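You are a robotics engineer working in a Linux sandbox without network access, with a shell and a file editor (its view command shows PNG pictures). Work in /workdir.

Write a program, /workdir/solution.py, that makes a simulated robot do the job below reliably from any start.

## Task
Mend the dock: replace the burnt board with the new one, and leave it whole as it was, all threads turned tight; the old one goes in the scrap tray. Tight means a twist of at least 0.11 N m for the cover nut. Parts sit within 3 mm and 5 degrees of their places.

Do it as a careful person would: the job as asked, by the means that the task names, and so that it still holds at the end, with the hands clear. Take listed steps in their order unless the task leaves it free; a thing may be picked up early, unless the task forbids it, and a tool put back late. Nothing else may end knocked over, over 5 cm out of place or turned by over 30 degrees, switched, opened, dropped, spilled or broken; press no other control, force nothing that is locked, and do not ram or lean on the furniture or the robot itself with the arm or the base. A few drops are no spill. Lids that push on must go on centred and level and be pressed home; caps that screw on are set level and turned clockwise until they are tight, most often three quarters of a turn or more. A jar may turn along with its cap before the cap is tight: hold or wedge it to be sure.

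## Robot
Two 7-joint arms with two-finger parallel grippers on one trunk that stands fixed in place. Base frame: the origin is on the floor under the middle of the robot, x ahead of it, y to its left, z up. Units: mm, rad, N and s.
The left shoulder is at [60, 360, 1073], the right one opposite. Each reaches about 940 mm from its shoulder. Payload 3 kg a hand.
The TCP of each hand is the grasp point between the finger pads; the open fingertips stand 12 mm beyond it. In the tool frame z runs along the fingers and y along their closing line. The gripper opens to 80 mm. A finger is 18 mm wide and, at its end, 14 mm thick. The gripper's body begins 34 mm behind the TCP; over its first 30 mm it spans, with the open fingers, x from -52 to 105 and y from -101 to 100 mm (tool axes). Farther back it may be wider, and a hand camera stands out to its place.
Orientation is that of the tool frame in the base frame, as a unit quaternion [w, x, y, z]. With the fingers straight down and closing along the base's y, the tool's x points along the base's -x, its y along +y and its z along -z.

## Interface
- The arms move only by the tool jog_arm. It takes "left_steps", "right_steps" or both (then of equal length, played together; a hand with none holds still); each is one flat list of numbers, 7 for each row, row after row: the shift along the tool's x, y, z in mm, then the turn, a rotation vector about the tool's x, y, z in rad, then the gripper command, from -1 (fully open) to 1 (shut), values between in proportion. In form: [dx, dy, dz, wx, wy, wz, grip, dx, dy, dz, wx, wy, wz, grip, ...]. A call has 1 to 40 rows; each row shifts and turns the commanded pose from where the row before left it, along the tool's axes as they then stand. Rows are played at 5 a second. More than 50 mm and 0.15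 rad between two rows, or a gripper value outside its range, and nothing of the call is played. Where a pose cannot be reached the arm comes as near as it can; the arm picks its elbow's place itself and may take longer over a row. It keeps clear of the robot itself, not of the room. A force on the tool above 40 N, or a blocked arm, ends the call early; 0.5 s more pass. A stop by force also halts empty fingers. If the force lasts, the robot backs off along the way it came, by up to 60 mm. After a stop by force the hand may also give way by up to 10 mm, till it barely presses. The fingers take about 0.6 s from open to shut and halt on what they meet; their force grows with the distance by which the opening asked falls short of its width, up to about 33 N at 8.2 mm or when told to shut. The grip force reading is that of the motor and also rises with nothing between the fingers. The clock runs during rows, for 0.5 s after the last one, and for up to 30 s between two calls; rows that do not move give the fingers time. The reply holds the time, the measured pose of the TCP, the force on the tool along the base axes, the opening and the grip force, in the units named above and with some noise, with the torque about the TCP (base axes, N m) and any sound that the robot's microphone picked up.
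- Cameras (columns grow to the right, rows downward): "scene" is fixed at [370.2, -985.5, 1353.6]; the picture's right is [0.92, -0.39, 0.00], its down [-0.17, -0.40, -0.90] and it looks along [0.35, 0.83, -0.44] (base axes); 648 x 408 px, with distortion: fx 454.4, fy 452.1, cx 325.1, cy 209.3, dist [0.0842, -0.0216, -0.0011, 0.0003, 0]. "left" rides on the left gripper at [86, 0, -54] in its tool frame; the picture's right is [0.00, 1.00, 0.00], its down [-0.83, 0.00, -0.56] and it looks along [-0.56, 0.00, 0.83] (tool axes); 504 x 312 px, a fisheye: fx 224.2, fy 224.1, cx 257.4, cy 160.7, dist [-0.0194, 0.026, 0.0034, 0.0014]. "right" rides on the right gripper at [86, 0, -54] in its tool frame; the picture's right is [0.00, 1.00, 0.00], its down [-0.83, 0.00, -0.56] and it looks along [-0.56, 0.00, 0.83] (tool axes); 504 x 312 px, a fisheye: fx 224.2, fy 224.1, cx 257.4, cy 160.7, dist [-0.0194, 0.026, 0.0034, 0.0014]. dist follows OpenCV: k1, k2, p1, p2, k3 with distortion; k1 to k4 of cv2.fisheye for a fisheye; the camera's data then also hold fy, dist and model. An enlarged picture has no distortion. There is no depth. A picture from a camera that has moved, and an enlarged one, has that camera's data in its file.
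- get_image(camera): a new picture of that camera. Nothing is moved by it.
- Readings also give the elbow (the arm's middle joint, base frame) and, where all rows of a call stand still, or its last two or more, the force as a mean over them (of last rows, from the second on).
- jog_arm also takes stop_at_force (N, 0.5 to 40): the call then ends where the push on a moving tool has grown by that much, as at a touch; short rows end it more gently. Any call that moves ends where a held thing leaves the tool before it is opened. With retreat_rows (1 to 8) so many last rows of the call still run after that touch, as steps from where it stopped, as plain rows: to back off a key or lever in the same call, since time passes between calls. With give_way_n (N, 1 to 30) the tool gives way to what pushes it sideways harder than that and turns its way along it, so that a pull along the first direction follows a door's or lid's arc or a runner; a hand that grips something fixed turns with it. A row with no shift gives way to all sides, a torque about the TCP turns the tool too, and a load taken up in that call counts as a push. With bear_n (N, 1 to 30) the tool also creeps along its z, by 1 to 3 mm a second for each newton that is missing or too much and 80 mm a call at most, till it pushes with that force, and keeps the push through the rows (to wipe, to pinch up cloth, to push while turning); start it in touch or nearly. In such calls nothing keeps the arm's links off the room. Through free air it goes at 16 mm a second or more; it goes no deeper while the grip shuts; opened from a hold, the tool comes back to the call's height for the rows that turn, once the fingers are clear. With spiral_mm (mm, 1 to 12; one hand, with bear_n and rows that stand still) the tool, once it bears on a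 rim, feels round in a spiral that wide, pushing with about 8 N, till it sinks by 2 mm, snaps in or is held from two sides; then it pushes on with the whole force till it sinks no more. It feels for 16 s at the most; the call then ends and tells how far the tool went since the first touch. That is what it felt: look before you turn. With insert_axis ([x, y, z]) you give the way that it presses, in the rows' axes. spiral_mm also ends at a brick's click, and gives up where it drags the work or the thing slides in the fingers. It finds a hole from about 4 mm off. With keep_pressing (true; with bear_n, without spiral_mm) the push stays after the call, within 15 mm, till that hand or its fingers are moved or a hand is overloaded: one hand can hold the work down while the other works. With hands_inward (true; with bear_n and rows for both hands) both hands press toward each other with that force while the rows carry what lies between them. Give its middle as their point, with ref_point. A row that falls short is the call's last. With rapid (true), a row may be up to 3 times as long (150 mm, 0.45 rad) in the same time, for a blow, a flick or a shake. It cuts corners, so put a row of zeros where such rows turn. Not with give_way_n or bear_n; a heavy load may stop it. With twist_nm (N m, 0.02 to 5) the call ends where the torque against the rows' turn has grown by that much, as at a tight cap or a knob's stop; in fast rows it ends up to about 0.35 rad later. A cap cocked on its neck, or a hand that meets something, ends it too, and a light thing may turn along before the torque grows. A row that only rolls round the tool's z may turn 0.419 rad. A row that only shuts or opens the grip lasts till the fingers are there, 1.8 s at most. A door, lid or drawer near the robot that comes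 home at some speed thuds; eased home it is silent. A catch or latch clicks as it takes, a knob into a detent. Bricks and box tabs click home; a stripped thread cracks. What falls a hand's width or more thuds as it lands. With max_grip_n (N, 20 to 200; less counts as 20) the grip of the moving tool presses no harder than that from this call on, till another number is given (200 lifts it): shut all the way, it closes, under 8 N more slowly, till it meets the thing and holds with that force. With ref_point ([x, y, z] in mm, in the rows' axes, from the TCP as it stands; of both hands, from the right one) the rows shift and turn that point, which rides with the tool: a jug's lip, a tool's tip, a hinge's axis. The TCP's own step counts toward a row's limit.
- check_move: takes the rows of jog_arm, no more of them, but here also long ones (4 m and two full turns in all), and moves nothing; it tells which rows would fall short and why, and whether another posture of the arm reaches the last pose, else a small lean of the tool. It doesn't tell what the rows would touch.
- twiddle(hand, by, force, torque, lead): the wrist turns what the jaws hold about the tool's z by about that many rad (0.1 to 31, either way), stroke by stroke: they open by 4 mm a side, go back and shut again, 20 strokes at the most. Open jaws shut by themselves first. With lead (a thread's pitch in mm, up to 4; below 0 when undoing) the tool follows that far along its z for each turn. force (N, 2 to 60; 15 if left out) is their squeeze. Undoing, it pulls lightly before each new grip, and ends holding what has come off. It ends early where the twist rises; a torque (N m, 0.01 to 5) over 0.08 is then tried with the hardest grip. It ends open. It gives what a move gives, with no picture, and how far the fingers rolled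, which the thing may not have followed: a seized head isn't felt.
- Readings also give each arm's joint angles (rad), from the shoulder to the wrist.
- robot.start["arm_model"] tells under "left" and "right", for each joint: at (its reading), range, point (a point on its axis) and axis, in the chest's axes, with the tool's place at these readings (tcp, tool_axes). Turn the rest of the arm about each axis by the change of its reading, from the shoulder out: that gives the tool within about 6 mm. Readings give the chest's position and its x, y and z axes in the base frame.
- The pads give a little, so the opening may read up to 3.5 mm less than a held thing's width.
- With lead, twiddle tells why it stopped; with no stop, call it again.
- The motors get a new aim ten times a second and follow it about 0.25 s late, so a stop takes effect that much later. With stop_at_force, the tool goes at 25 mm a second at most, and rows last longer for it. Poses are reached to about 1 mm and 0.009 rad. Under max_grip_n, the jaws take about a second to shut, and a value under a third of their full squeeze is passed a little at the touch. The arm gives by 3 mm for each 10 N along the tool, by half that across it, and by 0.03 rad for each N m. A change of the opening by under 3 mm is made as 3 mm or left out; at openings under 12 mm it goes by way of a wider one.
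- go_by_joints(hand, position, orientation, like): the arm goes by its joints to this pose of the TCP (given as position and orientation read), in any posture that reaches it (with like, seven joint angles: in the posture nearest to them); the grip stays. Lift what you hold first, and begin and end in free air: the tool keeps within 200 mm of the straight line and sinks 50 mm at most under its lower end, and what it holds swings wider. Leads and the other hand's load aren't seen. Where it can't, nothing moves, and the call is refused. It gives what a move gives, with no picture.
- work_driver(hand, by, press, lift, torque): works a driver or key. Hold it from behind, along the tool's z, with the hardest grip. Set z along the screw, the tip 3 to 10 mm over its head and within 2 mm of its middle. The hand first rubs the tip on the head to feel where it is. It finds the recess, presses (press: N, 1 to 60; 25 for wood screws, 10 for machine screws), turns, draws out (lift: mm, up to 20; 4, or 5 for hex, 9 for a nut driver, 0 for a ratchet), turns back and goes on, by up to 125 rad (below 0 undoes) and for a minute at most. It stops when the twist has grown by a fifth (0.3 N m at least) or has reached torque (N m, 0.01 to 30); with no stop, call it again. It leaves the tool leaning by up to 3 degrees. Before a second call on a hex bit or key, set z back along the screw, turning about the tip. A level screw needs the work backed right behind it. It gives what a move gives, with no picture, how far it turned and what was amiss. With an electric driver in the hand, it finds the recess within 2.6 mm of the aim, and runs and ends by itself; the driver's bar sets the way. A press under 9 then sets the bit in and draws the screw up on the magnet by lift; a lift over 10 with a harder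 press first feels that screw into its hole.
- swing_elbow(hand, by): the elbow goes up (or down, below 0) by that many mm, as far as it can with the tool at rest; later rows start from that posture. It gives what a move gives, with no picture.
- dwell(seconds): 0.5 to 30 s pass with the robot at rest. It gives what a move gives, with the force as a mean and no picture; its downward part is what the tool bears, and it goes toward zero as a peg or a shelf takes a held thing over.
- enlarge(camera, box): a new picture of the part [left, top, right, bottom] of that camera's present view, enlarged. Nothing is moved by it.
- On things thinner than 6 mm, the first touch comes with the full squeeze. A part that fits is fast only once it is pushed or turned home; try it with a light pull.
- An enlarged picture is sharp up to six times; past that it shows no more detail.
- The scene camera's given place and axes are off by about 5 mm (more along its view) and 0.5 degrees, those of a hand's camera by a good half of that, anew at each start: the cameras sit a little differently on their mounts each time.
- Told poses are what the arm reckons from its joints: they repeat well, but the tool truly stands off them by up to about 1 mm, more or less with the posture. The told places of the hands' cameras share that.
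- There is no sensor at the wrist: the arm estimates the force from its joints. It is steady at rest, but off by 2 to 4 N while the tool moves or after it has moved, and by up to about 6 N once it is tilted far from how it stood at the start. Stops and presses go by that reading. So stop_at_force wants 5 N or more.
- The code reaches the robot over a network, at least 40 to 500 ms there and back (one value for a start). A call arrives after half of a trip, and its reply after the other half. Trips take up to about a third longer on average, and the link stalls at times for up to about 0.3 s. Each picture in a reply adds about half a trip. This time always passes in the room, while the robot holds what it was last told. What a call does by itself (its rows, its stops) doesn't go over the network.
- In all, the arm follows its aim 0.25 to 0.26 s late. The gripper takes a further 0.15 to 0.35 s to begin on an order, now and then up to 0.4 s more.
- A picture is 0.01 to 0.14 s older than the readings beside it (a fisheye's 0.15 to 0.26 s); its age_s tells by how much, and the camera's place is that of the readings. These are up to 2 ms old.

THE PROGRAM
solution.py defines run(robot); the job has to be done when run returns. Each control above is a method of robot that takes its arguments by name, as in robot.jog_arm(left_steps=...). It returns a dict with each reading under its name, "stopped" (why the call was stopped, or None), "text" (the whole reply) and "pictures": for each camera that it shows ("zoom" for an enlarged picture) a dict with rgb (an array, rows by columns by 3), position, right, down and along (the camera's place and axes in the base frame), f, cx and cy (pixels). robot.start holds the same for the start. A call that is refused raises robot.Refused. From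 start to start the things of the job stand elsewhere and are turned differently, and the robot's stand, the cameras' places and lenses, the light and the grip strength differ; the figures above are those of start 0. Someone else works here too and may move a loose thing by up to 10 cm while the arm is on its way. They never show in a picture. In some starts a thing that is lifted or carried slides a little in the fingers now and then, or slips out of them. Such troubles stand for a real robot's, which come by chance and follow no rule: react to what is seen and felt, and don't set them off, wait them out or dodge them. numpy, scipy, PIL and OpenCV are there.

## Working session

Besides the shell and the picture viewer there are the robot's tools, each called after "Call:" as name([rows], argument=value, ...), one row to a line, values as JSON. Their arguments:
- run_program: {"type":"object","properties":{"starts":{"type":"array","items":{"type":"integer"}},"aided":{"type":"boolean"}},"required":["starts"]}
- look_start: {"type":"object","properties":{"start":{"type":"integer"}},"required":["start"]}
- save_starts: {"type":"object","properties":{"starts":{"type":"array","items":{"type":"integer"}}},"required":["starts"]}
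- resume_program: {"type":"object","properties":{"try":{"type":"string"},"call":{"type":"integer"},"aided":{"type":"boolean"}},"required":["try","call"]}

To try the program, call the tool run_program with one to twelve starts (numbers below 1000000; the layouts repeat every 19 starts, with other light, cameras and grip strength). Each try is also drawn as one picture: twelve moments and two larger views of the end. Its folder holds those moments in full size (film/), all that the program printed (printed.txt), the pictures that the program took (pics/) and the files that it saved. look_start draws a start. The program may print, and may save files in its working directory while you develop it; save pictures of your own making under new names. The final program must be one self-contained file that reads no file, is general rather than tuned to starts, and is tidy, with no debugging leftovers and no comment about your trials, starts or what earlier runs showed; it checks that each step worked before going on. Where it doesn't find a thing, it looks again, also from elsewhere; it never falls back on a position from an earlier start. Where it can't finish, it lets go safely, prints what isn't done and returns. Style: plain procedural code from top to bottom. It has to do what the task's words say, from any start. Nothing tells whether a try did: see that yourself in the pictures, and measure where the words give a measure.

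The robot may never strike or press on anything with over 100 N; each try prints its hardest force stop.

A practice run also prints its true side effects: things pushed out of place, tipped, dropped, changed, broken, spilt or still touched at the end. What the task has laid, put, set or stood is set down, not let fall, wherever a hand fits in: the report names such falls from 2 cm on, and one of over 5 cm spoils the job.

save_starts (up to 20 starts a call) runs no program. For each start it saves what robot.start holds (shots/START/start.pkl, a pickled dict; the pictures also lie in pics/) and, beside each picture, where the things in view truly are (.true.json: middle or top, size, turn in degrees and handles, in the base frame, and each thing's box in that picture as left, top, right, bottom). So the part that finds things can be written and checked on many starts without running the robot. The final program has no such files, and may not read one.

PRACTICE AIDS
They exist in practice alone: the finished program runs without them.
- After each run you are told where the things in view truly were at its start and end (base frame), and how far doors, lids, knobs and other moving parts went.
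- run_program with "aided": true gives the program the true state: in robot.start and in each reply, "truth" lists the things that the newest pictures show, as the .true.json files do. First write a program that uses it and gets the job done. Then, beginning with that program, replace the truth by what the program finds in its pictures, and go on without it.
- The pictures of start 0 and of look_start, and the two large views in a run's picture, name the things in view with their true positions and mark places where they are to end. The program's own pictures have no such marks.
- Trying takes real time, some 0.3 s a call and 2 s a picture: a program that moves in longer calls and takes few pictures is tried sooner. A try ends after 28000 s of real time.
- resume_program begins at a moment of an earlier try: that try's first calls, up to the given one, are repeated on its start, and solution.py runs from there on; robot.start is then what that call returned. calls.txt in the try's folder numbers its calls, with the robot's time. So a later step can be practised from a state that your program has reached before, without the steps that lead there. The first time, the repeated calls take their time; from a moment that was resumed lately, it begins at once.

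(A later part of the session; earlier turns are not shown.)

```bash
cd /workdir && cat src/c_vision.py
```

```text
# ---------------------------------------------------------------- pictures

# Ranges of log(G / R), log(G / B) and brightness for each colour, once the cast is taken out.
COLOURS = dict(
    mat=(0.36, 1.10, -0.13, 0.15, 25, 255), wood=(-0.24, 0.06, 0.14, 0.48, 70, 260),
    cover=(0.16, 0.85, 0.20, 0.85, 15, 170), pcb=(0.35, 2.50, 0.20, 1.10, 15, 220),
    yellow=(-0.60, 0.00, 0.85, 3.50, 40, 260), gold=(-0.75, -0.05, 0.40, 2.50, 45, 260),
    brown=(-0.90, -0.15, 0.15, 1.00, 12, 150), red=(-3.00, -0.65, -0.30, 0.60, 30, 260),
    blue=(-0.10, 1.00, -1.80, -0.30, 25, 220), white=(-0.15, 0.15, -0.10, 0.20, 70, 260),
    grey=(-0.15, 0.15, -0.12, 0.14, 55, 260), black=(-0.22, 0.18, -0.20, 0.16, -20, 80))
MAT_TINT = np.array([0.54, 0.03])


def tint_of(rgb):
    logs = np.log(rgb + 4)
    return logs[..., 1:2] - logs[..., ::2]


def colour_cast(rgb):
    """The camera's colour cast, read off the teal mat."""
    rgb = cv2.blur(rgb.astype(np.float32), (5, 5))
    tints, middle = tint_of(rgb)[rgb[..., 1] > 60], MAT_TINT
    for radius in (0.2, 0.12, 0.08):
        near = tints[np.linalg.norm(tints - middle, axis=1) < radius]
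        if len(near) < 500:
            return np.zeros(2)
        middle = np.median(near, axis=0)
    return middle - MAT_TINT


def likeness(view, colour, scale, blur=0.0):
    """A map, 0 to 1, of how much each pixel looks like the colour; scale is in pixels to the mm."""
    if colour.startswith("no "):
        return 1 - likeness(view, colour[3:], scale, blur)
    key = (colour, round(scale, 1), round(blur, 1))
    if key not in view["maps"]:
        if colour in COLOURS:
            like = 1.0
            for value, low, high, soft in zip(view["channels"], COLOURS[colour][::2], COLOURS[colour][1::2],
                                              (0.12, 0.12, 20)):
                like = like * np.clip(0.5 + np.minimum(value - low, high - value) / soft, 0, 1)
        else:
            level = np.log(view["channels"][2] + 8)
            contrast = level - cv2.GaussianBlur(level, (0, 0), 2.5 * scale)
            like = np.clip(contrast / (0.15 if colour == "light" else -0.25), 0, 1)
        like = like.astype(np.float32)
        view["maps"][key] = cv2.GaussianBlur(like, (0, 0), blur) if blur else like
    return view["maps"][key]


def camera_pose(view):
    return view["told"] @ view["mount"]


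def to_pixels(view, points):
    camera = camera_pose(view)
    local = (points - camera[:3, 3]) @ camera[:3, :3]
    if view["fisheye"] is None:
        flat = local[..., :2] / np.maximum(local[..., 2:], 1.0)
    else:
        radius = np.linalg.norm(local[..., :2], axis=-1, keepdims=True) + 1e-9
        angle = np.arctan2(radius, local[..., 2:])
        flat = local[..., :2] / radius * angle * np.polyval([*view["fisheye"][::-1], 1], angle ** 2)
    return flat * view["focus"] + view["centre"]


def sample(image, pixels):
    pixels = pixels.astype(np.float32)
    grid = pixels.reshape(-1, pixels.shape[-2], 2) if pixels.ndim > 1 else pixels.reshape(1, 1, 2)
    values = cv2.remap(image, grid, None, cv2.INTER_LINEAR, borderMode=cv2.BORDER_CONSTANT)
    return values.reshape(pixels.shape[:-1] + image.shape[2:])


def pixel_scale(view, point):
    """Pixels to the mm at this point."""
    steps = to_pixels(view, point + np.eye(3)) - to_pixels(view, point)
    return float(np.sqrt((steps ** 2).sum() / 2))


def hide(view, corners):
    """Mark what a convex solid with these corners hides."""
    between = np.linspace(0, 1, 5)[:, None, None, None]
    pixels = to_pixels(view, (corners[:, None] * between + corners[None] * (1 - between)).reshape(-1, 3))
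    hull = cv2.convexHull(np.clip(pixels, -2e4, 2e4).astype(np.int32))
    seen = view["seen"].copy()
    cv2.fillConvexPoly(seen, hull, 0)
    cv2.polylines(seen, [hull], True, 0, 5)
    return dict(view, seen=seen)


def told_pose(picture):
    pose = pose_at(picture["position"])
    pose[:3, :3] = Rotation.from_matrix(np.c_[picture["right"], picture["down"], picture["along"]]).as_matrix()
    return pose


def lens_of(picture):
    return dict(focus=np.array([picture["f"], picture.get("fy", picture["f"])]),
                centre=np.array([picture["cx"], picture["cy"]]),
                fisheye=list(picture["dist"]) if picture.get("model") == "fisheye" else None)


def make_view(picture, hand, opening, mount, cast):
    """A picture with its camera, its colour channels and a mask of what the hand does not hide."""
    smooth = cv2.GaussianBlur(np.asarray(picture["rgb"], np.float32), (0, 0), 0.8)
    tint = tint_of(smooth) - np.float32(cast)
    view = dict(lens_of(picture), told=told_pose(picture), mount=mount, maps={}, root=np.sqrt(smooth + 4),
                channels=(tint[..., 0], tint[..., 1], smooth.max(axis=2)), seen=np.zeros(smooth.shape[:2], np.float32))
    view["seen"][2:-2, 2:-2] = 1
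    if view["fisheye"] is not None:
        rows, columns = np.indices(view["seen"].shape)
        view["seen"] *= np.hypot(columns - view["centre"][0], rows - view["centre"][1]) < 1.08 * view["focus"][0]
    solids = [[[x, y, z] for x in (-22, 30) for y in (-100, 100) for z in (34, 50)]]
    for side in (-1, 1):
        solids.append([[x, side * (opening / 2 + y), z] for x in (-9.5, 9.5) for y in (0, 15) for z in (-12.5, 12)])
        solids.append([[x, side * (opening / 2 + y), z] for x in (-11, 11)
                       for y, z in ((4, 10), (17, 4), (8, 36), (42, 36))])
    for solid in solids:
        view = hide(view, carry_points(hand, solid))
    return view


# ---------------------------------------------------------------- fitting models to pictures

def first_hits(model, eye, points):
    """For the ray from the eye through each point: the first prism met, and where (1 = at the point)."""
    rays = points - eye
    nearest, which = np.full(len(points), np.inf), np.full(len(points), -1)
    for index, solid in enumerate(model):
        planes = solid["planes"]
        rate = rays @ planes[:, :3].T + 1e-12
        crossing = (planes[:, 3] - planes[:, :3] @ eye) / rate
        enter = np.where(rate < 0, crossing, -np.inf).max(axis=1)
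        leave = np.where(rate > 0, crossing, np.inf).min(axis=1)
        met = (enter < leave) & (enter < nearest)
        nearest[met], which[met] = enter[met], index
    return which, nearest


def along_outline(solid, spacing):
    """Points on a prism's outline, and the side that each lies on."""
    points, sides = [], []
    for side, (start, end) in enumerate(zip(solid["outline"], np.roll(solid["outline"], -1, 0))):
        count = max(1, int(np.linalg.norm(end - start) / spacing))
        points += [start + (end - start) * (k + 0.5) / count for k in range(count)]
        sides += [side] * count
    return np.array(points), np.array(sides)


def at_height(points, height):
    return np.c_[points, np.broadcast_to(height, len(points))]


def faces_eye(solid, eye):
    return solid["planes"][:-2, :3] @ eye > solid["planes"][:-2, 3]


def patch_samples(model, eye, gap):
    """By colour: points that should show it (weight over 0) and points around that should not."""
    found = {}
    colours = np.array([str(solid["colour"]) for solid in model] + ["None"])
    for solid in model:
        if not solid["weight"]:
            continue
        middle, size = solid["outline"].mean(axis=0), np.ptp(solid["outline"], axis=0)
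        rim, sides = along_outline(solid, max(3.0, size.sum() / 20))
        normals = solid["normals"][sides]
        foot = np.where(faces_eye(solid, eye)[sides], solid["low"], solid["high"])
        inner = rim - normals * min(gap, size.min() / 2)
        inner = np.r_[inner, (inner[::2] + middle) / 2] if size.min() > 15 else inner
        inner, outer = at_height(inner, solid["high"]), at_height(rim + normals * gap, foot)
        for points, sign in ((inner, 1), (outer, -1)):
            same = colours[first_hits(model, eye, points)[0]] == solid["colour"]
            points = points[same == (sign > 0)]
            if len(points):
                weights = np.full(len(points), sign * solid["weight"] / len(points))
                found.setdefault(solid["colour"], []).append(np.c_[points, weights])
    return {colour: np.concatenate(groups) for colour, groups in found.items()}


def edge_samples(model, eye):
    """Visible points on the silhouettes of the coloured prisms: point, tangent, prism's middle, colour."""
    rows, colours = [], []
    for solid in model:
        if not solid["weight"]:
            continue
        facing = faces_eye(solid, eye)
        rim, sides = along_outline(solid, 2.5)
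        points = at_height(rim, np.where(facing[sides], solid["low"], solid["high"]))
        tangents = at_height(solid["normals"][sides][:, ::-1] * [-1, 1], 0)
        for corner in solid["outline"][facing != np.roll(facing, 1)]:
            for height in np.arange(solid["low"] + 1.5, solid["high"] - 1, 2.0):
                points, tangents = np.r_[points, [[*corner, height]]], np.r_[tangents, [[0, 0, 1]]]
        middle = [*solid["outline"].mean(axis=0), (solid["low"] + solid["high"]) / 2]
        rows.append(np.c_[points, tangents, np.tile(middle, (len(points), 1))])
        colours += [solid["colour"]] * len(points)
    rows = np.concatenate(rows)
    distance = np.linalg.norm(rows[:, :3] - eye, axis=1)
    visible = first_hits(model, eye, rows[:, :3])[1] > 1 - 0.6 / distance
    return rows[visible, :3], rows[visible, 3:6], rows[visible, 6:], np.array(colours)[visible]


def eye_in(view, pose):
    return (inverse(pose) @ camera_pose(view))[:3, 3]


def sweep(view, model, around, span, yaws, keep=4):
    """The best level poses of a model within span of a point, at that point's height."""
    step = 2.0
    samples = patch_samples(model, np.array([0, 0, 1e4]), 3.0)
    inner = int(span / step)
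    margin = int(max(np.linalg.norm(rows[:, :2], axis=1).max() for rows in samples.values()) / step) + 2
    axis = np.arange(-inner - margin, inner + margin + 1) * step
    grid = np.stack(np.meshgrid(axis, axis, [0.0], indexing="ij"), -1)[:, :, 0] + around
    scale, size = pixel_scale(view, np.array(around, float)), 2 * inner + 1
    scores = np.zeros((len(yaws), size, size), np.float32)
    for colour, rows in samples.items():
        like = likeness(view, colour, scale, 0.7 * scale) * view["seen"] + 0.25 * (1 - view["seen"])
        for height in np.unique(rows[:, 2]):
            layer, part = sample(like, to_pixels(view, grid + [0, 0, height])), rows[rows[:, 2] == height]
            for score, yaw in zip(scores, yaws):
                cells = np.round(carry_points(pose_at([0, 0, 0], yaw), part[:, :3]) / step).astype(int) + margin
                for (i, j, _), weight in zip(cells, part[:, 3]):
                    score += np.float32(weight) * layer[i:i + size, j:j + size]
    poses = []
    for _ in range(keep):
        k, i, j = np.unravel_index(scores.argmax(), scores.shape)
        if scores[k, i, j] <= 0:
            break
        poses.append(pose_at(grid[i + margin, j + margin], yaws[k]))
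        scores[np.abs(wrap(np.array(yaws) - yaws[k])) < 35, max(0, i - 5):i + 6, max(0, j - 5):j + 6] = 0
    return poses


def patch_scores(view, samples, poses, blur):
    """How well the colours match at each of the poses: 1 at best, 0 on a plain ground."""
    scale = pixel_scale(view, poses[0, :3, 3])
    total, weight = 0.0, 0.0
    for colour, rows in samples.items():
        pixels = to_pixels(view, rows[:, :3] @ poses[:, :3, :3].transpose(0, 2, 1) + poses[:, None, :3, 3])
        seen = sample(view["seen"], pixels[0]) > 0.99
        like = sample(likeness(view, colour, scale, blur * scale), pixels)
        shares = np.abs(rows[:, 3]) * seen
        inside, outside = shares * (rows[:, 3] > 0), shares * (rows[:, 3] < 0)
        total = total + like @ inside - like @ outside * inside.sum() / max(outside.sum(), 1e-6)
        weight += inside.sum()
    whole = sum(rows[rows[:, 3] > 0, 3].sum() for rows in samples.values())
    return total / max(weight, 0.3 * whole)


def nudged(pose, steps):
    """The pose after shifts and turns (x, y, z, then about x, y, z) in its own axes; one for each row."""
    change = np.tile(np.eye(4), (len(steps), 1, 1))
    change[:, :3, :3] = Rotation.from_rotvec(steps[:, 3:], degrees=True).as_matrix()
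    change[:, :3, 3] = steps[:, :3]
    return pose @ change


def settle(view, model, pose, spread):
    """Search around a pose, by the given spread, for the best match of the colours."""
    random = np.random.default_rng(0)
    spread, best = np.array(spread, float), np.zeros(6)
    sight = eye_in(view, pose)
    cover = np.diag(spread ** 2)
    if min(spread[:2]) > 1:
        slant = np.r_[sight / sight[2] * spread[2], 0, 0, 0]
        cover += np.outer(slant, slant) - np.diag([0, 0, spread[2] ** 2, 0, 0, 0])
    for gap, blur, rounds in ((2.5, 1.2, 5), (1.2, 0.5, 7)):
        samples = patch_samples(model, eye_in(view, nudged(pose, best[None])[0]), gap)
        for _ in range(rounds):
            steps = np.r_[[best], random.multivariate_normal(best, cover, 400)]
            scores = patch_scores(view, samples, nudged(pose, steps), blur)
            order = np.argsort(-scores + 0.002 * ((steps / spread) ** 2).sum(axis=1))[:30]
            offsets = steps[order] - best
            cover = 0.2 * cover + 0.8 * offsets.T @ offsets / len(offsets)
            best = steps[order[:10]].mean(axis=0)
    return nudged(pose, best[None])[0]


def match_edges(view, model, pose, reach):
    """For each model edge point in view, the place of the picture's edge within reach of it."""
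    points, tangents, middles, colours = edge_samples(model, eye_in(view, pose))
    pixels, ahead, inward = (to_pixels(view, carry_points(pose, p)) for p in (points, points + tangents, middles))
    along = ahead - pixels
    normals = along[:, ::-1] * [1, -1] / (np.linalg.norm(along, axis=1)[:, None] + 1e-9)
    normals *= np.sign(((pixels - inward) * normals).sum(axis=1))[:, None]
    scale = pixel_scale(view, pose[:3, 3])
    side, half = int(np.clip(1.2 * scale, 4, 12)), int(max(2 * reach * scale, 4))
    offsets = np.arange(-half - side, half + side + 1) * 0.5
    taps = (pixels[:, None] + offsets[:, None] * normals[:, None]
            + np.array([-0.4, 0, 0.4])[:, None, None, None] * along[:, None])
    profile = sample(view["root"], taps).mean(axis=0)
    like = np.zeros(profile.shape[:2])
    for colour in set(colours):
        like[colours == colour] = sample(likeness(view, colour, scale), taps[:, colours == colour]).mean(axis=0)
    change = np.linalg.norm(profile[:, side + 2:2 - side] - profile[:, side - 2:-side - 2], axis=2)
    gate = like[:, :-2 * side] - like[:, 2 * side:]
    offsets = offsets[side:-side]
    strength = change * np.clip(gate + 0.15, 0.02, 0.7) * (1 - 0.5 * (offsets / offsets[-1]) ** 2)
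    rows, peak = np.arange(len(points)), strength[:, 1:-1].argmax(axis=1) + 1
    before, here, after = (change[rows, peak + k] for k in (-1, 0, 1))
    shift = offsets[peak] + 0.5 * np.clip((after - before) / np.maximum(4 * here - 2 * before - 2 * after, 1e-6), -1, 1)
    trust = np.clip(here / 0.5, 0, 1) * np.clip(gate[rows, peak] * 2 + 0.3, 0, 1)
    seen = sample(view["seen"], taps[1, :, side:-side]).min(axis=1) > 0.99
    return dict(view=view, scale=scale, points=points[seen], normals=normals[seen], trust=trust[seen],
                places=(pixels + normals * shift[:, None])[seen], share=seen.mean())


def edge_errors(matches, pose):
    errors = []
    for match in matches:
        pixels = to_pixels(match["view"], carry_points(pose, match["points"]))
        errors.append(((pixels - match["places"]) * match["normals"]).sum(axis=1) / match["scale"])
    return np.concatenate(errors)


def offset_between(pose, other):
    """The shifts and turns that lead from one pose to another, in the first one's axes."""
    change = inverse(pose) @ other
    return np.r_[change[:3, 3], Rotation.from_matrix(change[:3, :3]).as_rotvec(degrees=True)]


def refine(views, model, pose, spread, prior=None):
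    """Fit a pose to the edges in the views. Gives it with the share of the visible edges that agree."""
    prior = pose if prior is None else prior
    steps, stiffness = offset_between(prior, pose), np.array(spread, float) ** -2
    for reach in (2.0, 1.2, 0.8):
        matches = [match_edges(view, model, pose, reach) for view in views]
        trust = np.concatenate([match["trust"] for match in matches])
        if len(trust) < 6:
            return pose, 0.0
        pixel = 1 / min(match["scale"] for match in matches)
        for _ in range(4):
            errors = edge_errors(matches, pose)
            slopes = np.array([edge_errors(matches, near) - errors
                               for near in nudged(prior, steps + 0.01 * np.eye(6))]).T / 0.01
            weights = trust / (1 + (errors / max(reach / 4, pixel / 2)) ** 2) * 2000 / len(trust)
            steps = steps - np.linalg.solve(slopes.T * weights @ slopes + np.diag(stiffness),
                                            slopes.T @ (weights * errors) + steps * stiffness)
            pose = nudged(prior, steps[None])[0]
    agree = trust * (np.abs(edge_errors(matches, pose)) < max(0.4, pixel))
    return pose, agree.mean() * min(1.0, max(match["share"] for match in matches) / 0.3)


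def solve_mount(cameras, poses):
    """The camera's true mount and the pose of one level thing, from its fits in several views."""
    prior = pose_at(poses[0][:3, 3], yaw_of(poses[0]))

    def unpack(values):
        return nudged(prior, values[None, :6])[0], nudged(np.eye(4), values[None, 6:])[0]

    def misfits(values):
        thing, mount = unpack(values)
        return np.array([offset_between(thing, camera @ mount @ inverse(camera) @ pose)
                         for camera, pose in zip(cameras, poses)])

    def weighed(values):
        return np.r_[(misfits(values) / [0.3, 0.3, 0.3, 0.25, 0.25, 0.08]).ravel(),
                     values / [30, 30, 30, 0.1, 0.1, 10, 4, 4, 5, 0.4, 0.4, 0.4]]

    values = least_squares(weighed, np.zeros(12), loss="soft_l1", f_scale=2.0).x
    return *unpack(values), np.abs(misfits(values)[:, :3]).max()


def colour_match(view, model, pose):
    return float(patch_scores(view, patch_samples(model, eye_in(view, pose), 1.5), pose[None], 0.3)[0])


def fit_from(view, model, guess, spread, prior=None, prior_spread=None):
    """Colours first, then edges. Gives the pose and a score: about 0.8 for the real thing, under 0.4 for others."""
    start = settle(view, model, guess, spread)
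    prior = guess if prior is None else prior
    prior_spread = 2.0 * np.array(spread) if prior_spread is None else prior_spread
    best = None
    for _ in range(3):
        starts = [start]
        if model is SHIELD:
            starts += [start @ pose_at([HOLE_PITCH * i, HOLE_PITCH * j, 0]) for i, j in ((1, 0), (-1, 0), (0, 1), (0, -1))]
        matches = [colour_match(view, model, pose) for pose in starts]
        if best is not None and np.argmax(matches) == 0:
            break
        start, agreement = refine([view], model, starts[np.argmax(matches)], prior_spread, prior)
        best = start, np.sqrt(agreement * max(0.0, colour_match(view, model, start)))
    return best
```

```bash
cd /workdir && cat src/d_robot.py src/e_look.py
```

```text
# ---------------------------------------------------------------- the arms
# A hand's pose is its tool frame turned upright: z points up the fingers and the camera looks along x.

FLIP = np.diag([-1.0, 1.0, -1.0, 1.0])
SIDES = {"left": 1, "right": -1}
FINGERTIP, BODY_HEIGHT = 12.0, 34.0
BODY = (-105.0, 52.0, 101.0)
WRIST_HEIGHT, WRIST_OFFSET, ARM_LENGTH, ROLL_RANGE = 207.0, 88.0, 719.0, 164.0
TOUCH_FORCE = 9.0

state = {}      # the robot, its last readings and the hand at work
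hands = {}      # by hand: commanded pose, grip, load and camera
places = {}     # by thing: its last known pose
seats = {}      # by part: its place in the housing's frame


class Setback(Exception):
    """A step went wrong in a way that another attempt may mend."""


class Stuck(Exception):
    """The job cannot be finished."""


def call(control, **arguments):
    reply = getattr(state["robot"], control)(**arguments)
    state["readings"].update(reply)
    return reply


def hand_pose(hand):
    pose = pose_at(state["readings"][hand + "_position"])
    pose[:3, :3] = Rotation.from_quat(np.roll(state["readings"][hand + "_orientation"], -1)).as_matrix()
    return pose @ FLIP


def jaw_width(hand):
    return state["readings"][hand + "_width"]


def reach_left(hand, pose):
    """How many mm more the arm could stretch at this pose."""
    wrist = carry_points(pose, [0, 0, WRIST_HEIGHT]) - hands[hand]["shoulder"]
    return ARM_LENGTH - np.hypot(np.hypot(*wrist[:2]) - WRIST_OFFSET, wrist[2])


def middle_yaw(hand, pose):
    """The hand's yaw at the middle of the wrist's roll."""
    x, y, _ = pose[:3, 3] - hands[hand]["shoulder"]
    return np.degrees(np.arctan2(y, x)) - 45 * SIDES[hand]


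def roll_left(hand, pose):
    return ROLL_RANGE - abs(wrap(yaw_of(pose) - middle_yaw(hand, pose)))


def toward_shoulder(hand, pose):
    way = (hands[hand]["shoulder"] - pose[:3, 3]) * [1, 1, 0]
    return way / np.linalg.norm(way)


def within_reach(hand, pose, spare=6.0):
    """The pose, drawn toward the shoulder as far as the arm's length asks."""
    for _ in range(300):
        if reach_left(hand, pose) >= spare:
            break
        pose = pose_at(2 * toward_shoulder(hand, pose)) @ pose
    return pose


def poses_between(hand, start, goal, step):
    """A straight way that turns the wrist the way round that it can go."""
    yaws = [middle_yaw(hand, pose) + wrap(yaw_of(pose) - middle_yaw(hand, pose)) for pose in (start, goal)]
    leans = [Rotation.from_matrix(pose_at([0, 0, 0], -yaw)[:3, :3] @ pose[:3, :3]).as_rotvec(degrees=True)
             for yaw, pose in zip(yaws, (start, goal))]
    turn = abs(yaws[1] - yaws[0]) + np.linalg.norm(leans[1] - leans[0])
    count = int(np.ceil(max(np.linalg.norm(goal[:3, 3] - start[:3, 3]) / step, turn / 7.5, 1e-6)))
    return [pose_at(start[:3, 3] * (1 - t) + goal[:3, 3] * t, yaws[0] * (1 - t) + yaws[1] * t)
            @ turned(leans[0] * (1 - t) + leans[1] * t) for t in np.arange(1, count + 1) / count]


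def go(hand, *goals, step=40.0, guarded=False):
    """Move through the goals. Gives whether the way was free; a lost load is a setback."""
    own, rows = hands[hand], []
    for goal in goals:
        for pose in poses_between(hand, own["aim"], goal, step):
            offset = offset_between(own["aim"] @ FLIP, pose @ FLIP)
            rows.append([*offset[:3], *np.radians(offset[3:]), own["grip"]])
            own["aim"] = pose
    rows.append([0.0] * 6 + [own["grip"]])
    options = dict(stop_at_force=TOUCH_FORCE) if guarded else {}
    stopped = None
    while rows and not stopped:
        steps, rows = [float(value) for row in rows[:40] for value in row], rows[40:]
        stopped = call("jog_arm", **{hand + "_steps": steps}, **options)["stopped"]
    miss = offset_between(own["aim"], hand_pose(hand))
    arrived = not stopped and np.linalg.norm(miss[:3]) < 3 and np.linalg.norm(miss[3:]) < 2
    own["aim"] = nudged(own["aim"], miss[None] * (0.4 if arrived else 1.0))[0]
    if own["load"] and jaw_width(hand) < THINGS[own["load"]]["width"] - 4:
        lose_load(hand)
    return arrived


def lose_load(hand):
    name, hands[hand]["load"] = hands[hand]["load"], None
    pose = hand_pose(hand) @ hands[hand]["hold"]
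    places[name] = pose_at([*pose[:2, 3], mat_height()], yaw_of(pose))
    raise Setback(f"the {name} slipped out of the fingers")


def set_jaws(hand, opening):
    grip = 1 - opening / 40
    if abs(grip - hands[hand]["grip"]) > 0.01:
        hands[hand]["grip"] = grip
        call("jog_arm", **{hand + "_steps": [0.0] * 6 + [grip]})


def lower(hand, goal, beyond=0.0, slow=5.0):
    """Feel the way down to the goal, and that much beyond. Gives the height over the goal at the end."""
    for _ in range(2):
        start = hand_pose(hand)[2, 3] - goal[2, 3]
        if start < slow + 3 or go(hand, raised(goal, slow), step=4.0, guarded=True):
            go(hand, raised(goal, -beyond), step=1.5, guarded=True)
        height = hand_pose(hand)[2, 3] - goal[2, 3]
        if height < 1.5 or start - height < 1.0:
            break
    return height


def align(hand, goal, tolerance=0.3):
    """Go to the goal, and again until the hand stands that close to it sideways."""
    for _ in range(6):
        go(hand, goal, step=5.0, guarded=True)
        if apart(hand_pose(hand), goal) < tolerance:
            break


# ---------------------------------------------------------------- keeping clear

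def mat_height():
    return places["housing"][2, 3]


def top_points(model):
    return np.concatenate([at_height(along_outline(solid, 4.0)[0], solid["high"]) for solid in model])


TOPS = {name: top_points(kind.get("solid", kind["model"])) for name, kind in THINGS.items()}


def known_tops(but=None):
    return np.concatenate([carry_points(pose, TOPS[name]) for name, pose in places.items() if name != but])


def headroom(pose, tops, opening, load=None, margin=3.0):
    """How far the hand's body, and its fingers with their load, are above the given points."""
    x, y, z = carry_points(inverse(pose), tops).T
    body = (x > BODY[0] - margin) & (x < BODY[1] + margin) & (np.abs(y) < BODY[2] + margin)
    fingers = (np.abs(x) < 9 + margin) & (np.abs(y) < opening / 2 + 12 + margin)
    low = np.min(-FINGERTIP - z[fingers], initial=np.inf)
    if load is not None:
        least, most = load.min(axis=0) - margin, load.max(axis=0) + margin
        under = (x > least[0]) & (x < most[0]) & (y > least[1]) & (y < most[1])
        low = min(low, np.min(load[:, 2].min() - z[under], initial=np.inf))
    return np.min(BODY_HEIGHT - z[body], initial=np.inf), low


def can_work(hand, pose, tops):
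    """Whether the arm reaches this pose with the hand's body clear of what is known."""
    return reach_left(hand, pose) >= 7 and roll_left(hand, pose) >= 8 and headroom(pose, tops, 0)[0] >= 3


def travel(hand, goal):
    """Rise, cross over and come to stand above the goal, no higher than the things on the way ask."""
    own = hands[hand]
    way = [own["aim"]] + poses_between(hand, own["aim"], goal, 20.0)
    if own["load"]:
        load = carry_points(own["hold"], corners_of(THINGS[own["load"]]["model"]))
        floor = mat_height() + 20 - load[:, 2].min()
    else:
        load, floor = None, mat_height() + 45
    tops = known_tops(own["load"])
    heights = np.array([max(floor, pose[2, 3] + 12 - min(headroom(pose, tops, jaw_width(hand), load, 14.0)))
                        for pose in way])
    if not own["load"]:
        heights = np.maximum(heights, np.linspace(own["aim"][2, 3], goal[2, 3], len(way)))
        heights[:-1] = np.maximum(heights[:-1], mat_height() + (85 if apart(way[0], goal) > 25 else 0))
    heights[-1] = max(heights[-1], goal[2, 3])
    heights = [heights[max(0, k - 1):k + 2].max() for k in range(len(way))] + [heights[-1]]
    way = [within_reach(hand, raised(pose, height - pose[2, 3]), 3.0) for pose, height in zip(way + [goal], heights)]
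    if not go(hand, *way, step=25.0 if own["load"] else 40.0) and not go(hand, way[-1], guarded=True):
        raise Setback(f"the {hand} hand did not get through")


def parking(hand):
    return pose_at(hands[hand]["shoulder"] + [390, 140 * SIDES[hand], 130])


def park(hand):
    """Up, back toward the trunk and out to the side."""
    rest, now = parking(hand), hands[hand]["aim"]
    up = raised(now, max(0.0, rest[2, 3] - 200 - now[2, 3]))
    go(hand, within_reach(hand, up, 3.0), pose_at([rest[0, 3], now[1, 3], rest[2, 3]]), rest)


def use(hand):
    """Make this the hand at work, with the other out of its way and its camera calibrated."""
    if state["working"] != hand:
        park(state["working"])
        state["working"] = hand
        rest = parking(hand)
        go(hand, pose_at([rest[0, 3], places["housing"][1, 3], rest[2, 3]]))
    if not hands[hand]["calibrated"]:
        calibrate(hand)


# ---------------------------------------------------------------- finding things

SURE = 0.5          # the score from which a fit counts as the thing
BENCH_GUESS = 850.0


def look(hand, corners=None):
    """A picture from the hand's camera; enlarged around the corners, if given."""
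    own = hands[hand]
    picture = None
    if corners is not None:
        lens = dict(own["lens"], told=hand_pose(hand) @ own["camera"], mount=own["mount"])
        pixels = to_pixels(lens, corners)
        least, most = np.clip(pixels.min(axis=0) - 12, 0, own["size"]), np.clip(pixels.max(axis=0) + 12, 0, own["size"])
        if (most - least).min() > 20:
            middle, half = (least + most) / 2, np.maximum((most - least) / 2, 42)
            window = np.r_[np.maximum(middle - half, 0), np.minimum(middle + half, own["size"])]
            picture = call("enlarge", camera=hand, box=[int(value) for value in window])["pictures"]["zoom"]
    if picture is None:
        picture = call("get_image", camera=hand)["pictures"][hand]
    return make_view(picture, hand_pose(hand), jaw_width(hand), own["mount"], own["cast"])


def outline_at(name, pose):
    return carry_points(pose, corners_of(THINGS[name]["model"][:4]))


def without_load(hand, view):
    """The view with what the hand's load hides marked as unseen."""
    own = hands[hand]
    if own["load"]:
        for solid in THINGS[own["load"]]["model"][:4]:
            view = hide(view, carry_points(hand_pose(hand) @ own["hold"], corners_of([solid]) * 1.04))
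    return view


def turns_of(name):
    period = THINGS[name]["period"]
    return np.arange(0, period, 5.0) if period else np.zeros(1)


def fit_thing(view, name, guess, height_spread=4.0):
    """Fit a thing near a guess. Of the turns that look alike, the one nearest to the last known is kept."""
    kind = THINGS[name]
    spread = [3, 3, height_spread, kind["slant"], kind["slant"], 3 if kind["period"] else 0.01]
    pose, score = fit_from(view, kind["model"], guess, spread, pose_at(guess[:3, 3], yaw_of(guess)))
    if kind["period"] == 180 and abs(wrap(yaw_of(pose) - yaw_of(places.get(name, guess)))) > 90:
        pose = pose @ pose_at([0, 0, 0], 180)
    return pose, score


def candidates(views, name, around, span, heights):
    """Places where the colours suggest the thing, the likeliest first."""
    kind, found = THINGS[name], []
    rough = kind.get("rough", kind["model"])
    twins = [pose for other, pose in places.items() if other != name and THINGS[other] is kind]
    for view in views:
        for height in heights:
            for pose in sweep(view, rough, [*around[:2], height], span, turns_of(name)):
                if all(apart(pose, twin) > 12 for twin in twins):
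                    found.append((colour_match(view, rough, pose), pose))
    poses = []
    for match, pose in sorted(found, key=lambda item: -item[0]):
        if match > 0.2 and all(np.abs(offset_between(pose, other)).max() > 12 for other in poses):
            poses.append(pose)
    return poses[:5]


def recognise(view, name, guess):
    """The thing's pose if this view shows it at or near the guess, else None."""
    height_spread = 4.0 if THINGS[name]["period"] else 1.0
    best = fit_thing(view, name, guess, height_spread)
    if best[1] < SURE + 0.15:
        for pose in candidates([view], name, guess[:3, 3], 30, [guess[2, 3]])[:3]:
            best = max(best, fit_thing(view, name, pose, height_spread), key=lambda fit: fit[1])
    return best[0] if best[1] >= SURE else None


def overview(hand, point, yaw=0.0):
    """A wide picture of the bench around a point."""
    stand = pose_at([*point[:2], mat_height() + 190], yaw) @ pose_at([-70, 0, 0])
    stand[1, 3] = max(stand[1, 3], places["housing"][1, 3] - 60)
    if not hands[hand]["load"]:
        set_jaws(hand, 80)
    travel(hand, within_reach(hand, stand, 20.0))
    return without_load(hand, look(hand))


def search(hand, name, around):
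    """Look for a thing from several places, farther afield each time, and note where it is."""
    dock = places["housing"][:3, 3]
    heights = [mat_height()] if name in ("housing", "tray") else mat_height() + np.array([-3, 12, 36])
    sideways = -90.0 * SIDES[hand]
    for point, yaw, span in ((around, 0, 140), (around, sideways, 140), (around + [90, 0, 0], 0, 200),
                             (dock, 0, 300), (dock + [0, 250, 0], 0, 300), (dock + [60, -100, 0], sideways, 300)):
        view = overview(hand, point, yaw)
        best = None, SURE
        for guess in candidates([view], name, point, span, heights):
            close = without_load(hand, look(hand, outline_at(name, guess)))
            best = max(best, fit_thing(close, name, guess, 6.0), key=lambda fit: fit[1])
            if best[1] > SURE + 0.2:
                break
        if best[0] is not None:
            places[name] = best[0]
            return
    raise Stuck(f"the {name} was not found")


def stand_over(hand, name, yaw=None):
    """Bring the hand to where its camera sees the thing well."""
    kind, pose = THINGS[name], places[name]
    if yaw is None:
        turns = (0, 180) if kind["period"] else (yaw_of(hands[hand]["aim"]) - yaw_of(pose), -yaw_of(pose))
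        yaw = max((yaw_of(pose) + turn for turn in turns),
                  key=lambda angle: min(40, roll_left(hand, pose_at(pose[:3, 3], angle))))
    height = TOPS[name][:, 2].max() + 42
    travel(hand, within_reach(hand, pose_at(pose[:3, 3] + [0, 0, height], yaw)))


def locate(hand, name, yaw=None):
    """Measure a thing from close by, searching for it if it is not where it was."""
    for _ in range(6):
        guess = places[name]
        stand_over(hand, name, yaw)
        pose = recognise(look(hand, outline_at(name, guess)), name, guess)
        if pose is None:
            search(hand, name, guess[:3, 3])
            continue
        note_place(name, pose)
        if apart(pose, guess) < 4 and abs(wrap(yaw_of(pose) - yaw_of(guess))) < 5:
            return pose
    raise Stuck(f"the {name} could not be measured")


def note_place(name, pose):
    """Note a thing's pose; what is in the dock moves with the housing."""
    if name == "housing":
        for part in [part for part in seats if part in places and is_seated(part, 3.0)]:
            places[part] = pose @ inverse(places[name]) @ places[part]
    places[name] = pose


def is_seated(name, slack=1.0):
    offset = offset_between(places["housing"] @ seats[name], places[name])
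    return (np.hypot(*offset[:2]) < 2.0 * slack and abs(offset[2]) < 2.0 * slack
            and np.hypot(*offset[3:5]) < 2.5 * slack and (abs(offset[5]) < 3 * slack or not THINGS[name]["period"]))


def locate_dock(hand):
    """Measure the dock: by its cover while that is on, else by its rim."""
    if not is_seated("cover", 3.0):
        return locate(hand, "housing")
    before = places["cover"]
    cover = locate(hand, "cover")
    housing = cover @ inverse(before) @ places["housing"]
    places["cover"] = before
    note_place("housing", pose_at(housing[:3, 3], yaw_of(housing)))


def measure_round(hand, model, guess, height_spread):
    """The pose and score of an upright round thing, from two sides at right angles."""
    views, yaw = [], yaw_of(hands[hand]["aim"])
    middle = middle_yaw(hand, guess)
    yaw = middle + np.clip(wrap(yaw - middle), -140, 140)
    for angle in (yaw, yaw - 90 * np.sign(yaw - middle + 1e-6)):
        travel(hand, within_reach(hand, pose_at(guess[:3, 3] + [0, 0, 42], angle), 4.0))
        views.append(look(hand, carry_points(guess, corners_of(NUT))))
    spread = [4, 4, height_spread, 0.05, 0.05, 0.01]
    fits = [fit_from(view, model, guess, [2, 2, 0.3, 0.05, 0.05, 0.01])[0] for view in views]
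    start = pose_at((fits[0][:3, 3] + fits[1][:3, 3]) / 2, yaw_of(guess))
    for _ in range(2):
        start, agreement = refine(views, model, start, spread, guess)
    return start, np.sqrt(agreement * max(0.0, min(colour_match(view, model, start) for view in views)))


def measure_hold(hand):
    """Measure how the load sits in the fingers, which fix all but its slide and its swing between them."""
    own = hands[hand]
    name, pose = own["load"], hand_pose(hand)
    view = look(hand, outline_at(name, pose @ own["hold"]))
    if THINGS[name]["period"]:
        spreads = [2, 0.3, 2, 0.3, 2, 0.3], [6, 0.3, 6, 0.3, 12, 0.3]
        loose = [10, 0.6, 10, 0.5, 20, 0.5]
    else:
        spreads = [0.2, 0.2, 2, 0.05, 0.05, 0.01], [0.2, 0.2, 5, 0.05, 0.05, 0.01]
        loose = [0.05, 0.05, 6, 0.05, 0.05, 0.01]
    best = None, SURE - 0.1
    for spread in spreads:
        best = max(best, fit_from(view, THINGS[name]["model"], pose @ own["hold"], spread, None, loose),
                   key=lambda fit: fit[1])
        if best[1] > SURE + 0.15:
            break
    if best[0] is None:
        raise Setback(f"the {name} was not seen in the fingers")
    own["hold"] = inverse(pose) @ best[0]


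def find_dock(hand):
    """Find the closed dock from high up and note where its parts must be."""
    rest, lookouts = parking(hand), ([30, -400, -40], [130, -250, -40], [130, -480, -10])
    for bench in BENCH_GUESS + np.array([0, -40, 40, -80, 80]):
        for lookout in lookouts:
            stand = pose_at(rest[:3, 3] + lookout)
            go(hand, stand)
            best = None, SURE + 0.1
            for guess in candidates([look(hand)], "cover", stand[:3, 3] + [200, 0, 0], 300,
                                    [bench + MAT_THICKNESS + RIM_HEIGHT]):
                fit = fit_thing(look(hand, outline_at("cover", guess)), "cover", guess, 10.0)
                if tilt_of(fit[0]) < 4 and fit[1] > best[1]:
                    best = fit
                    break
            if best[0] is not None:
                yaw = wrap(yaw_of(best[0]) + 90, 180) - 90
                places["housing"] = pose_at(best[0][:3, 3] - [0, 0, RIM_HEIGHT], yaw)
                seats.update({"cover": pose_at([0, 0, RIM_HEIGHT]), "shield": pose_at([0, 0, 4.8]),
                              "burnt board": pose_at([0, 0, 10]), "left nut": pose_at([-STUD_X, 0, COVER_TOP]),
                              "right nut": pose_at([STUD_X, 0, COVER_TOP])})
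                places.update({name: places["housing"] @ seat for name, seat in seats.items()})
                return
    raise Stuck("the dock was not found")


def calibrate(hand):
    """Find the camera's true mount by looking at the dock while the wrist rolls."""
    own = hands[hand]
    name = "cover" if is_seated("cover", 3.0) else "housing"
    set_jaws(hand, 80)
    for _ in range(4):
        cameras, poses = [], []
        own["mount"] = np.eye(4)
        stand = within_reach(hand, raised(places["housing"], 98), 25.0)
        for roll in (0, 100, 50, -50, -100):
            travel(hand, pose_at(stand[:3, 3], middle_yaw(hand, stand) + roll))
            view = look(hand, outline_at(name, places[name]))
            pose = recognise(view, name, places[name])
            if pose is not None:
                cameras.append(view["told"])
                poses.append(pose)
        if len(poses) >= 3:
            pose, mount, misfit = solve_mount(cameras, poses)
            if misfit < 1.5:
                break
        else:
            before = places[name]
            search(hand, name, before[:3, 3])
            pose, places[name] = places[name], before
        note_place("housing", pose_at([*pose[:2, 3], mat_height()], yaw_of(pose)))
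    else:
        raise Stuck(f"the {hand} camera could not be calibrated")
    housing = pose_at(pose[:3, 3] - [0, 0, RIM_HEIGHT if name == "cover" else 0], yaw_of(pose))
    rise = mat_height() - housing[2, 3] if any(other["calibrated"] for other in hands.values()) else 0.0
    own.update(mount=mount, calibrated=True)
    raise_camera(hand, rise)
    note_place("housing", raised(housing, rise))


def raise_camera(hand, rise):
    own = hands[hand]
    own["mount"] = inverse(own["camera"]) @ raised(own["camera"] @ own["mount"], rise)


def feel_height(hand):
    """Touch the cover with the fingertips, which settles how high the camera sits on the hand."""
    set_jaws(hand, THINGS["cover"]["opening"])
    for _ in range(3):
        locate_dock(hand)
        touch = pose_at(places["housing"][:3, 3] + [0, 0, COVER_TOP + FINGERTIP], yaw_of(places["housing"]))
        if abs(wrap(yaw_of(touch) - yaw_of(hand_pose(hand)))) > 90:
            touch = touch @ pose_at([0, 0, 0], 180)
        go(hand, raised(touch, 35))
        rise = lower(hand, raised(touch, -14), slow=26.0) - 14
        go(hand, raised(touch, 45))
        if abs(rise) < 12:
            raise_camera(hand, rise)
            note_place("housing", raised(places["housing"], rise))
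            return
    raise Stuck("the cover was not felt where it was seen")


# ---------------------------------------------------------------- free places

def free_spots(hand, name, yaws):
    """Poses at which the part could lie on bare mat or bench, the handiest first."""
    step, kind, dock = 3.0, THINGS[name], places["housing"][:3, 3]
    grid = np.stack(np.meshgrid(np.arange(-240, 150, step), np.arange(-210, 560, step), [0.0], indexing="ij"), -1)
    grid = grid[:, :, 0] + dock
    mat, wood = np.zeros((2,) + grid.shape[:2], np.uint8)
    for offset in (0, 260):
        view = overview(hand, dock + [-20, offset, 0])
        for ground, colour, depth in ((mat, "mat", 0), (wood, "wood", MAT_THICKNESS)):
            ground |= sample(likeness(view, colour, 1.0) * view["seen"], to_pixels(view, grid - [0, 0, depth])) > 0.5
    near = np.ones((5, 5), np.uint8)
    free = mat | wood | (cv2.dilate(mat, near) & cv2.dilate(wood, near))
    for other, pose in places.items():
        cells = (carry_points(pose, TOPS[other])[:, 1::-1] - grid[0, 0, 1::-1]) / step
        cv2.fillConvexPoly(free, cv2.convexHull(np.round(cells).astype(np.int32)), 0)
    room = cv2.distanceTransform(np.pad(free, 1), cv2.DIST_L2, 5)[1:-1, 1:-1] * step
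    half = np.maximum(corners_of(kind["model"])[:, :2].max(axis=0), [9, kind["opening"] / 2 + 14])
    axis = np.arange(-32, 33) * step
    spots = []
    for rank, yaw in enumerate(yaws):
        cells = np.stack(np.meshgrid(axis, axis, [0.0], indexing="ij"), -1)[:, :, 0]
        shape = (np.abs(carry_points(pose_at([0, 0, 0], -yaw), cells)[..., :2]) <= half + 1).all(axis=-1)
        margin = cv2.erode(room, shape.astype(np.uint8), borderValue=0)
        on_mat = cv2.filter2D(np.float32(mat), -1, np.float32(shape / shape.sum()))
        cost = (np.linalg.norm(grid[..., :2] - dock[:2], axis=-1) - 8 * np.minimum(margin, 25) + 40 * rank
                + 400 * ((on_mat > 0.005) & (on_mat < 0.995)))
        for i, j in 2 * np.argwhere(margin[::2, ::2] >= 3):
            spots.append((cost[i, j], grid[i, j] - [0, 0, MAT_THICKNESS * (on_mat[i, j] < 0.005)], yaw))
    return [pose_at(point, yaw) for _, point, yaw in sorted(spots, key=lambda spot: spot[0])]
```

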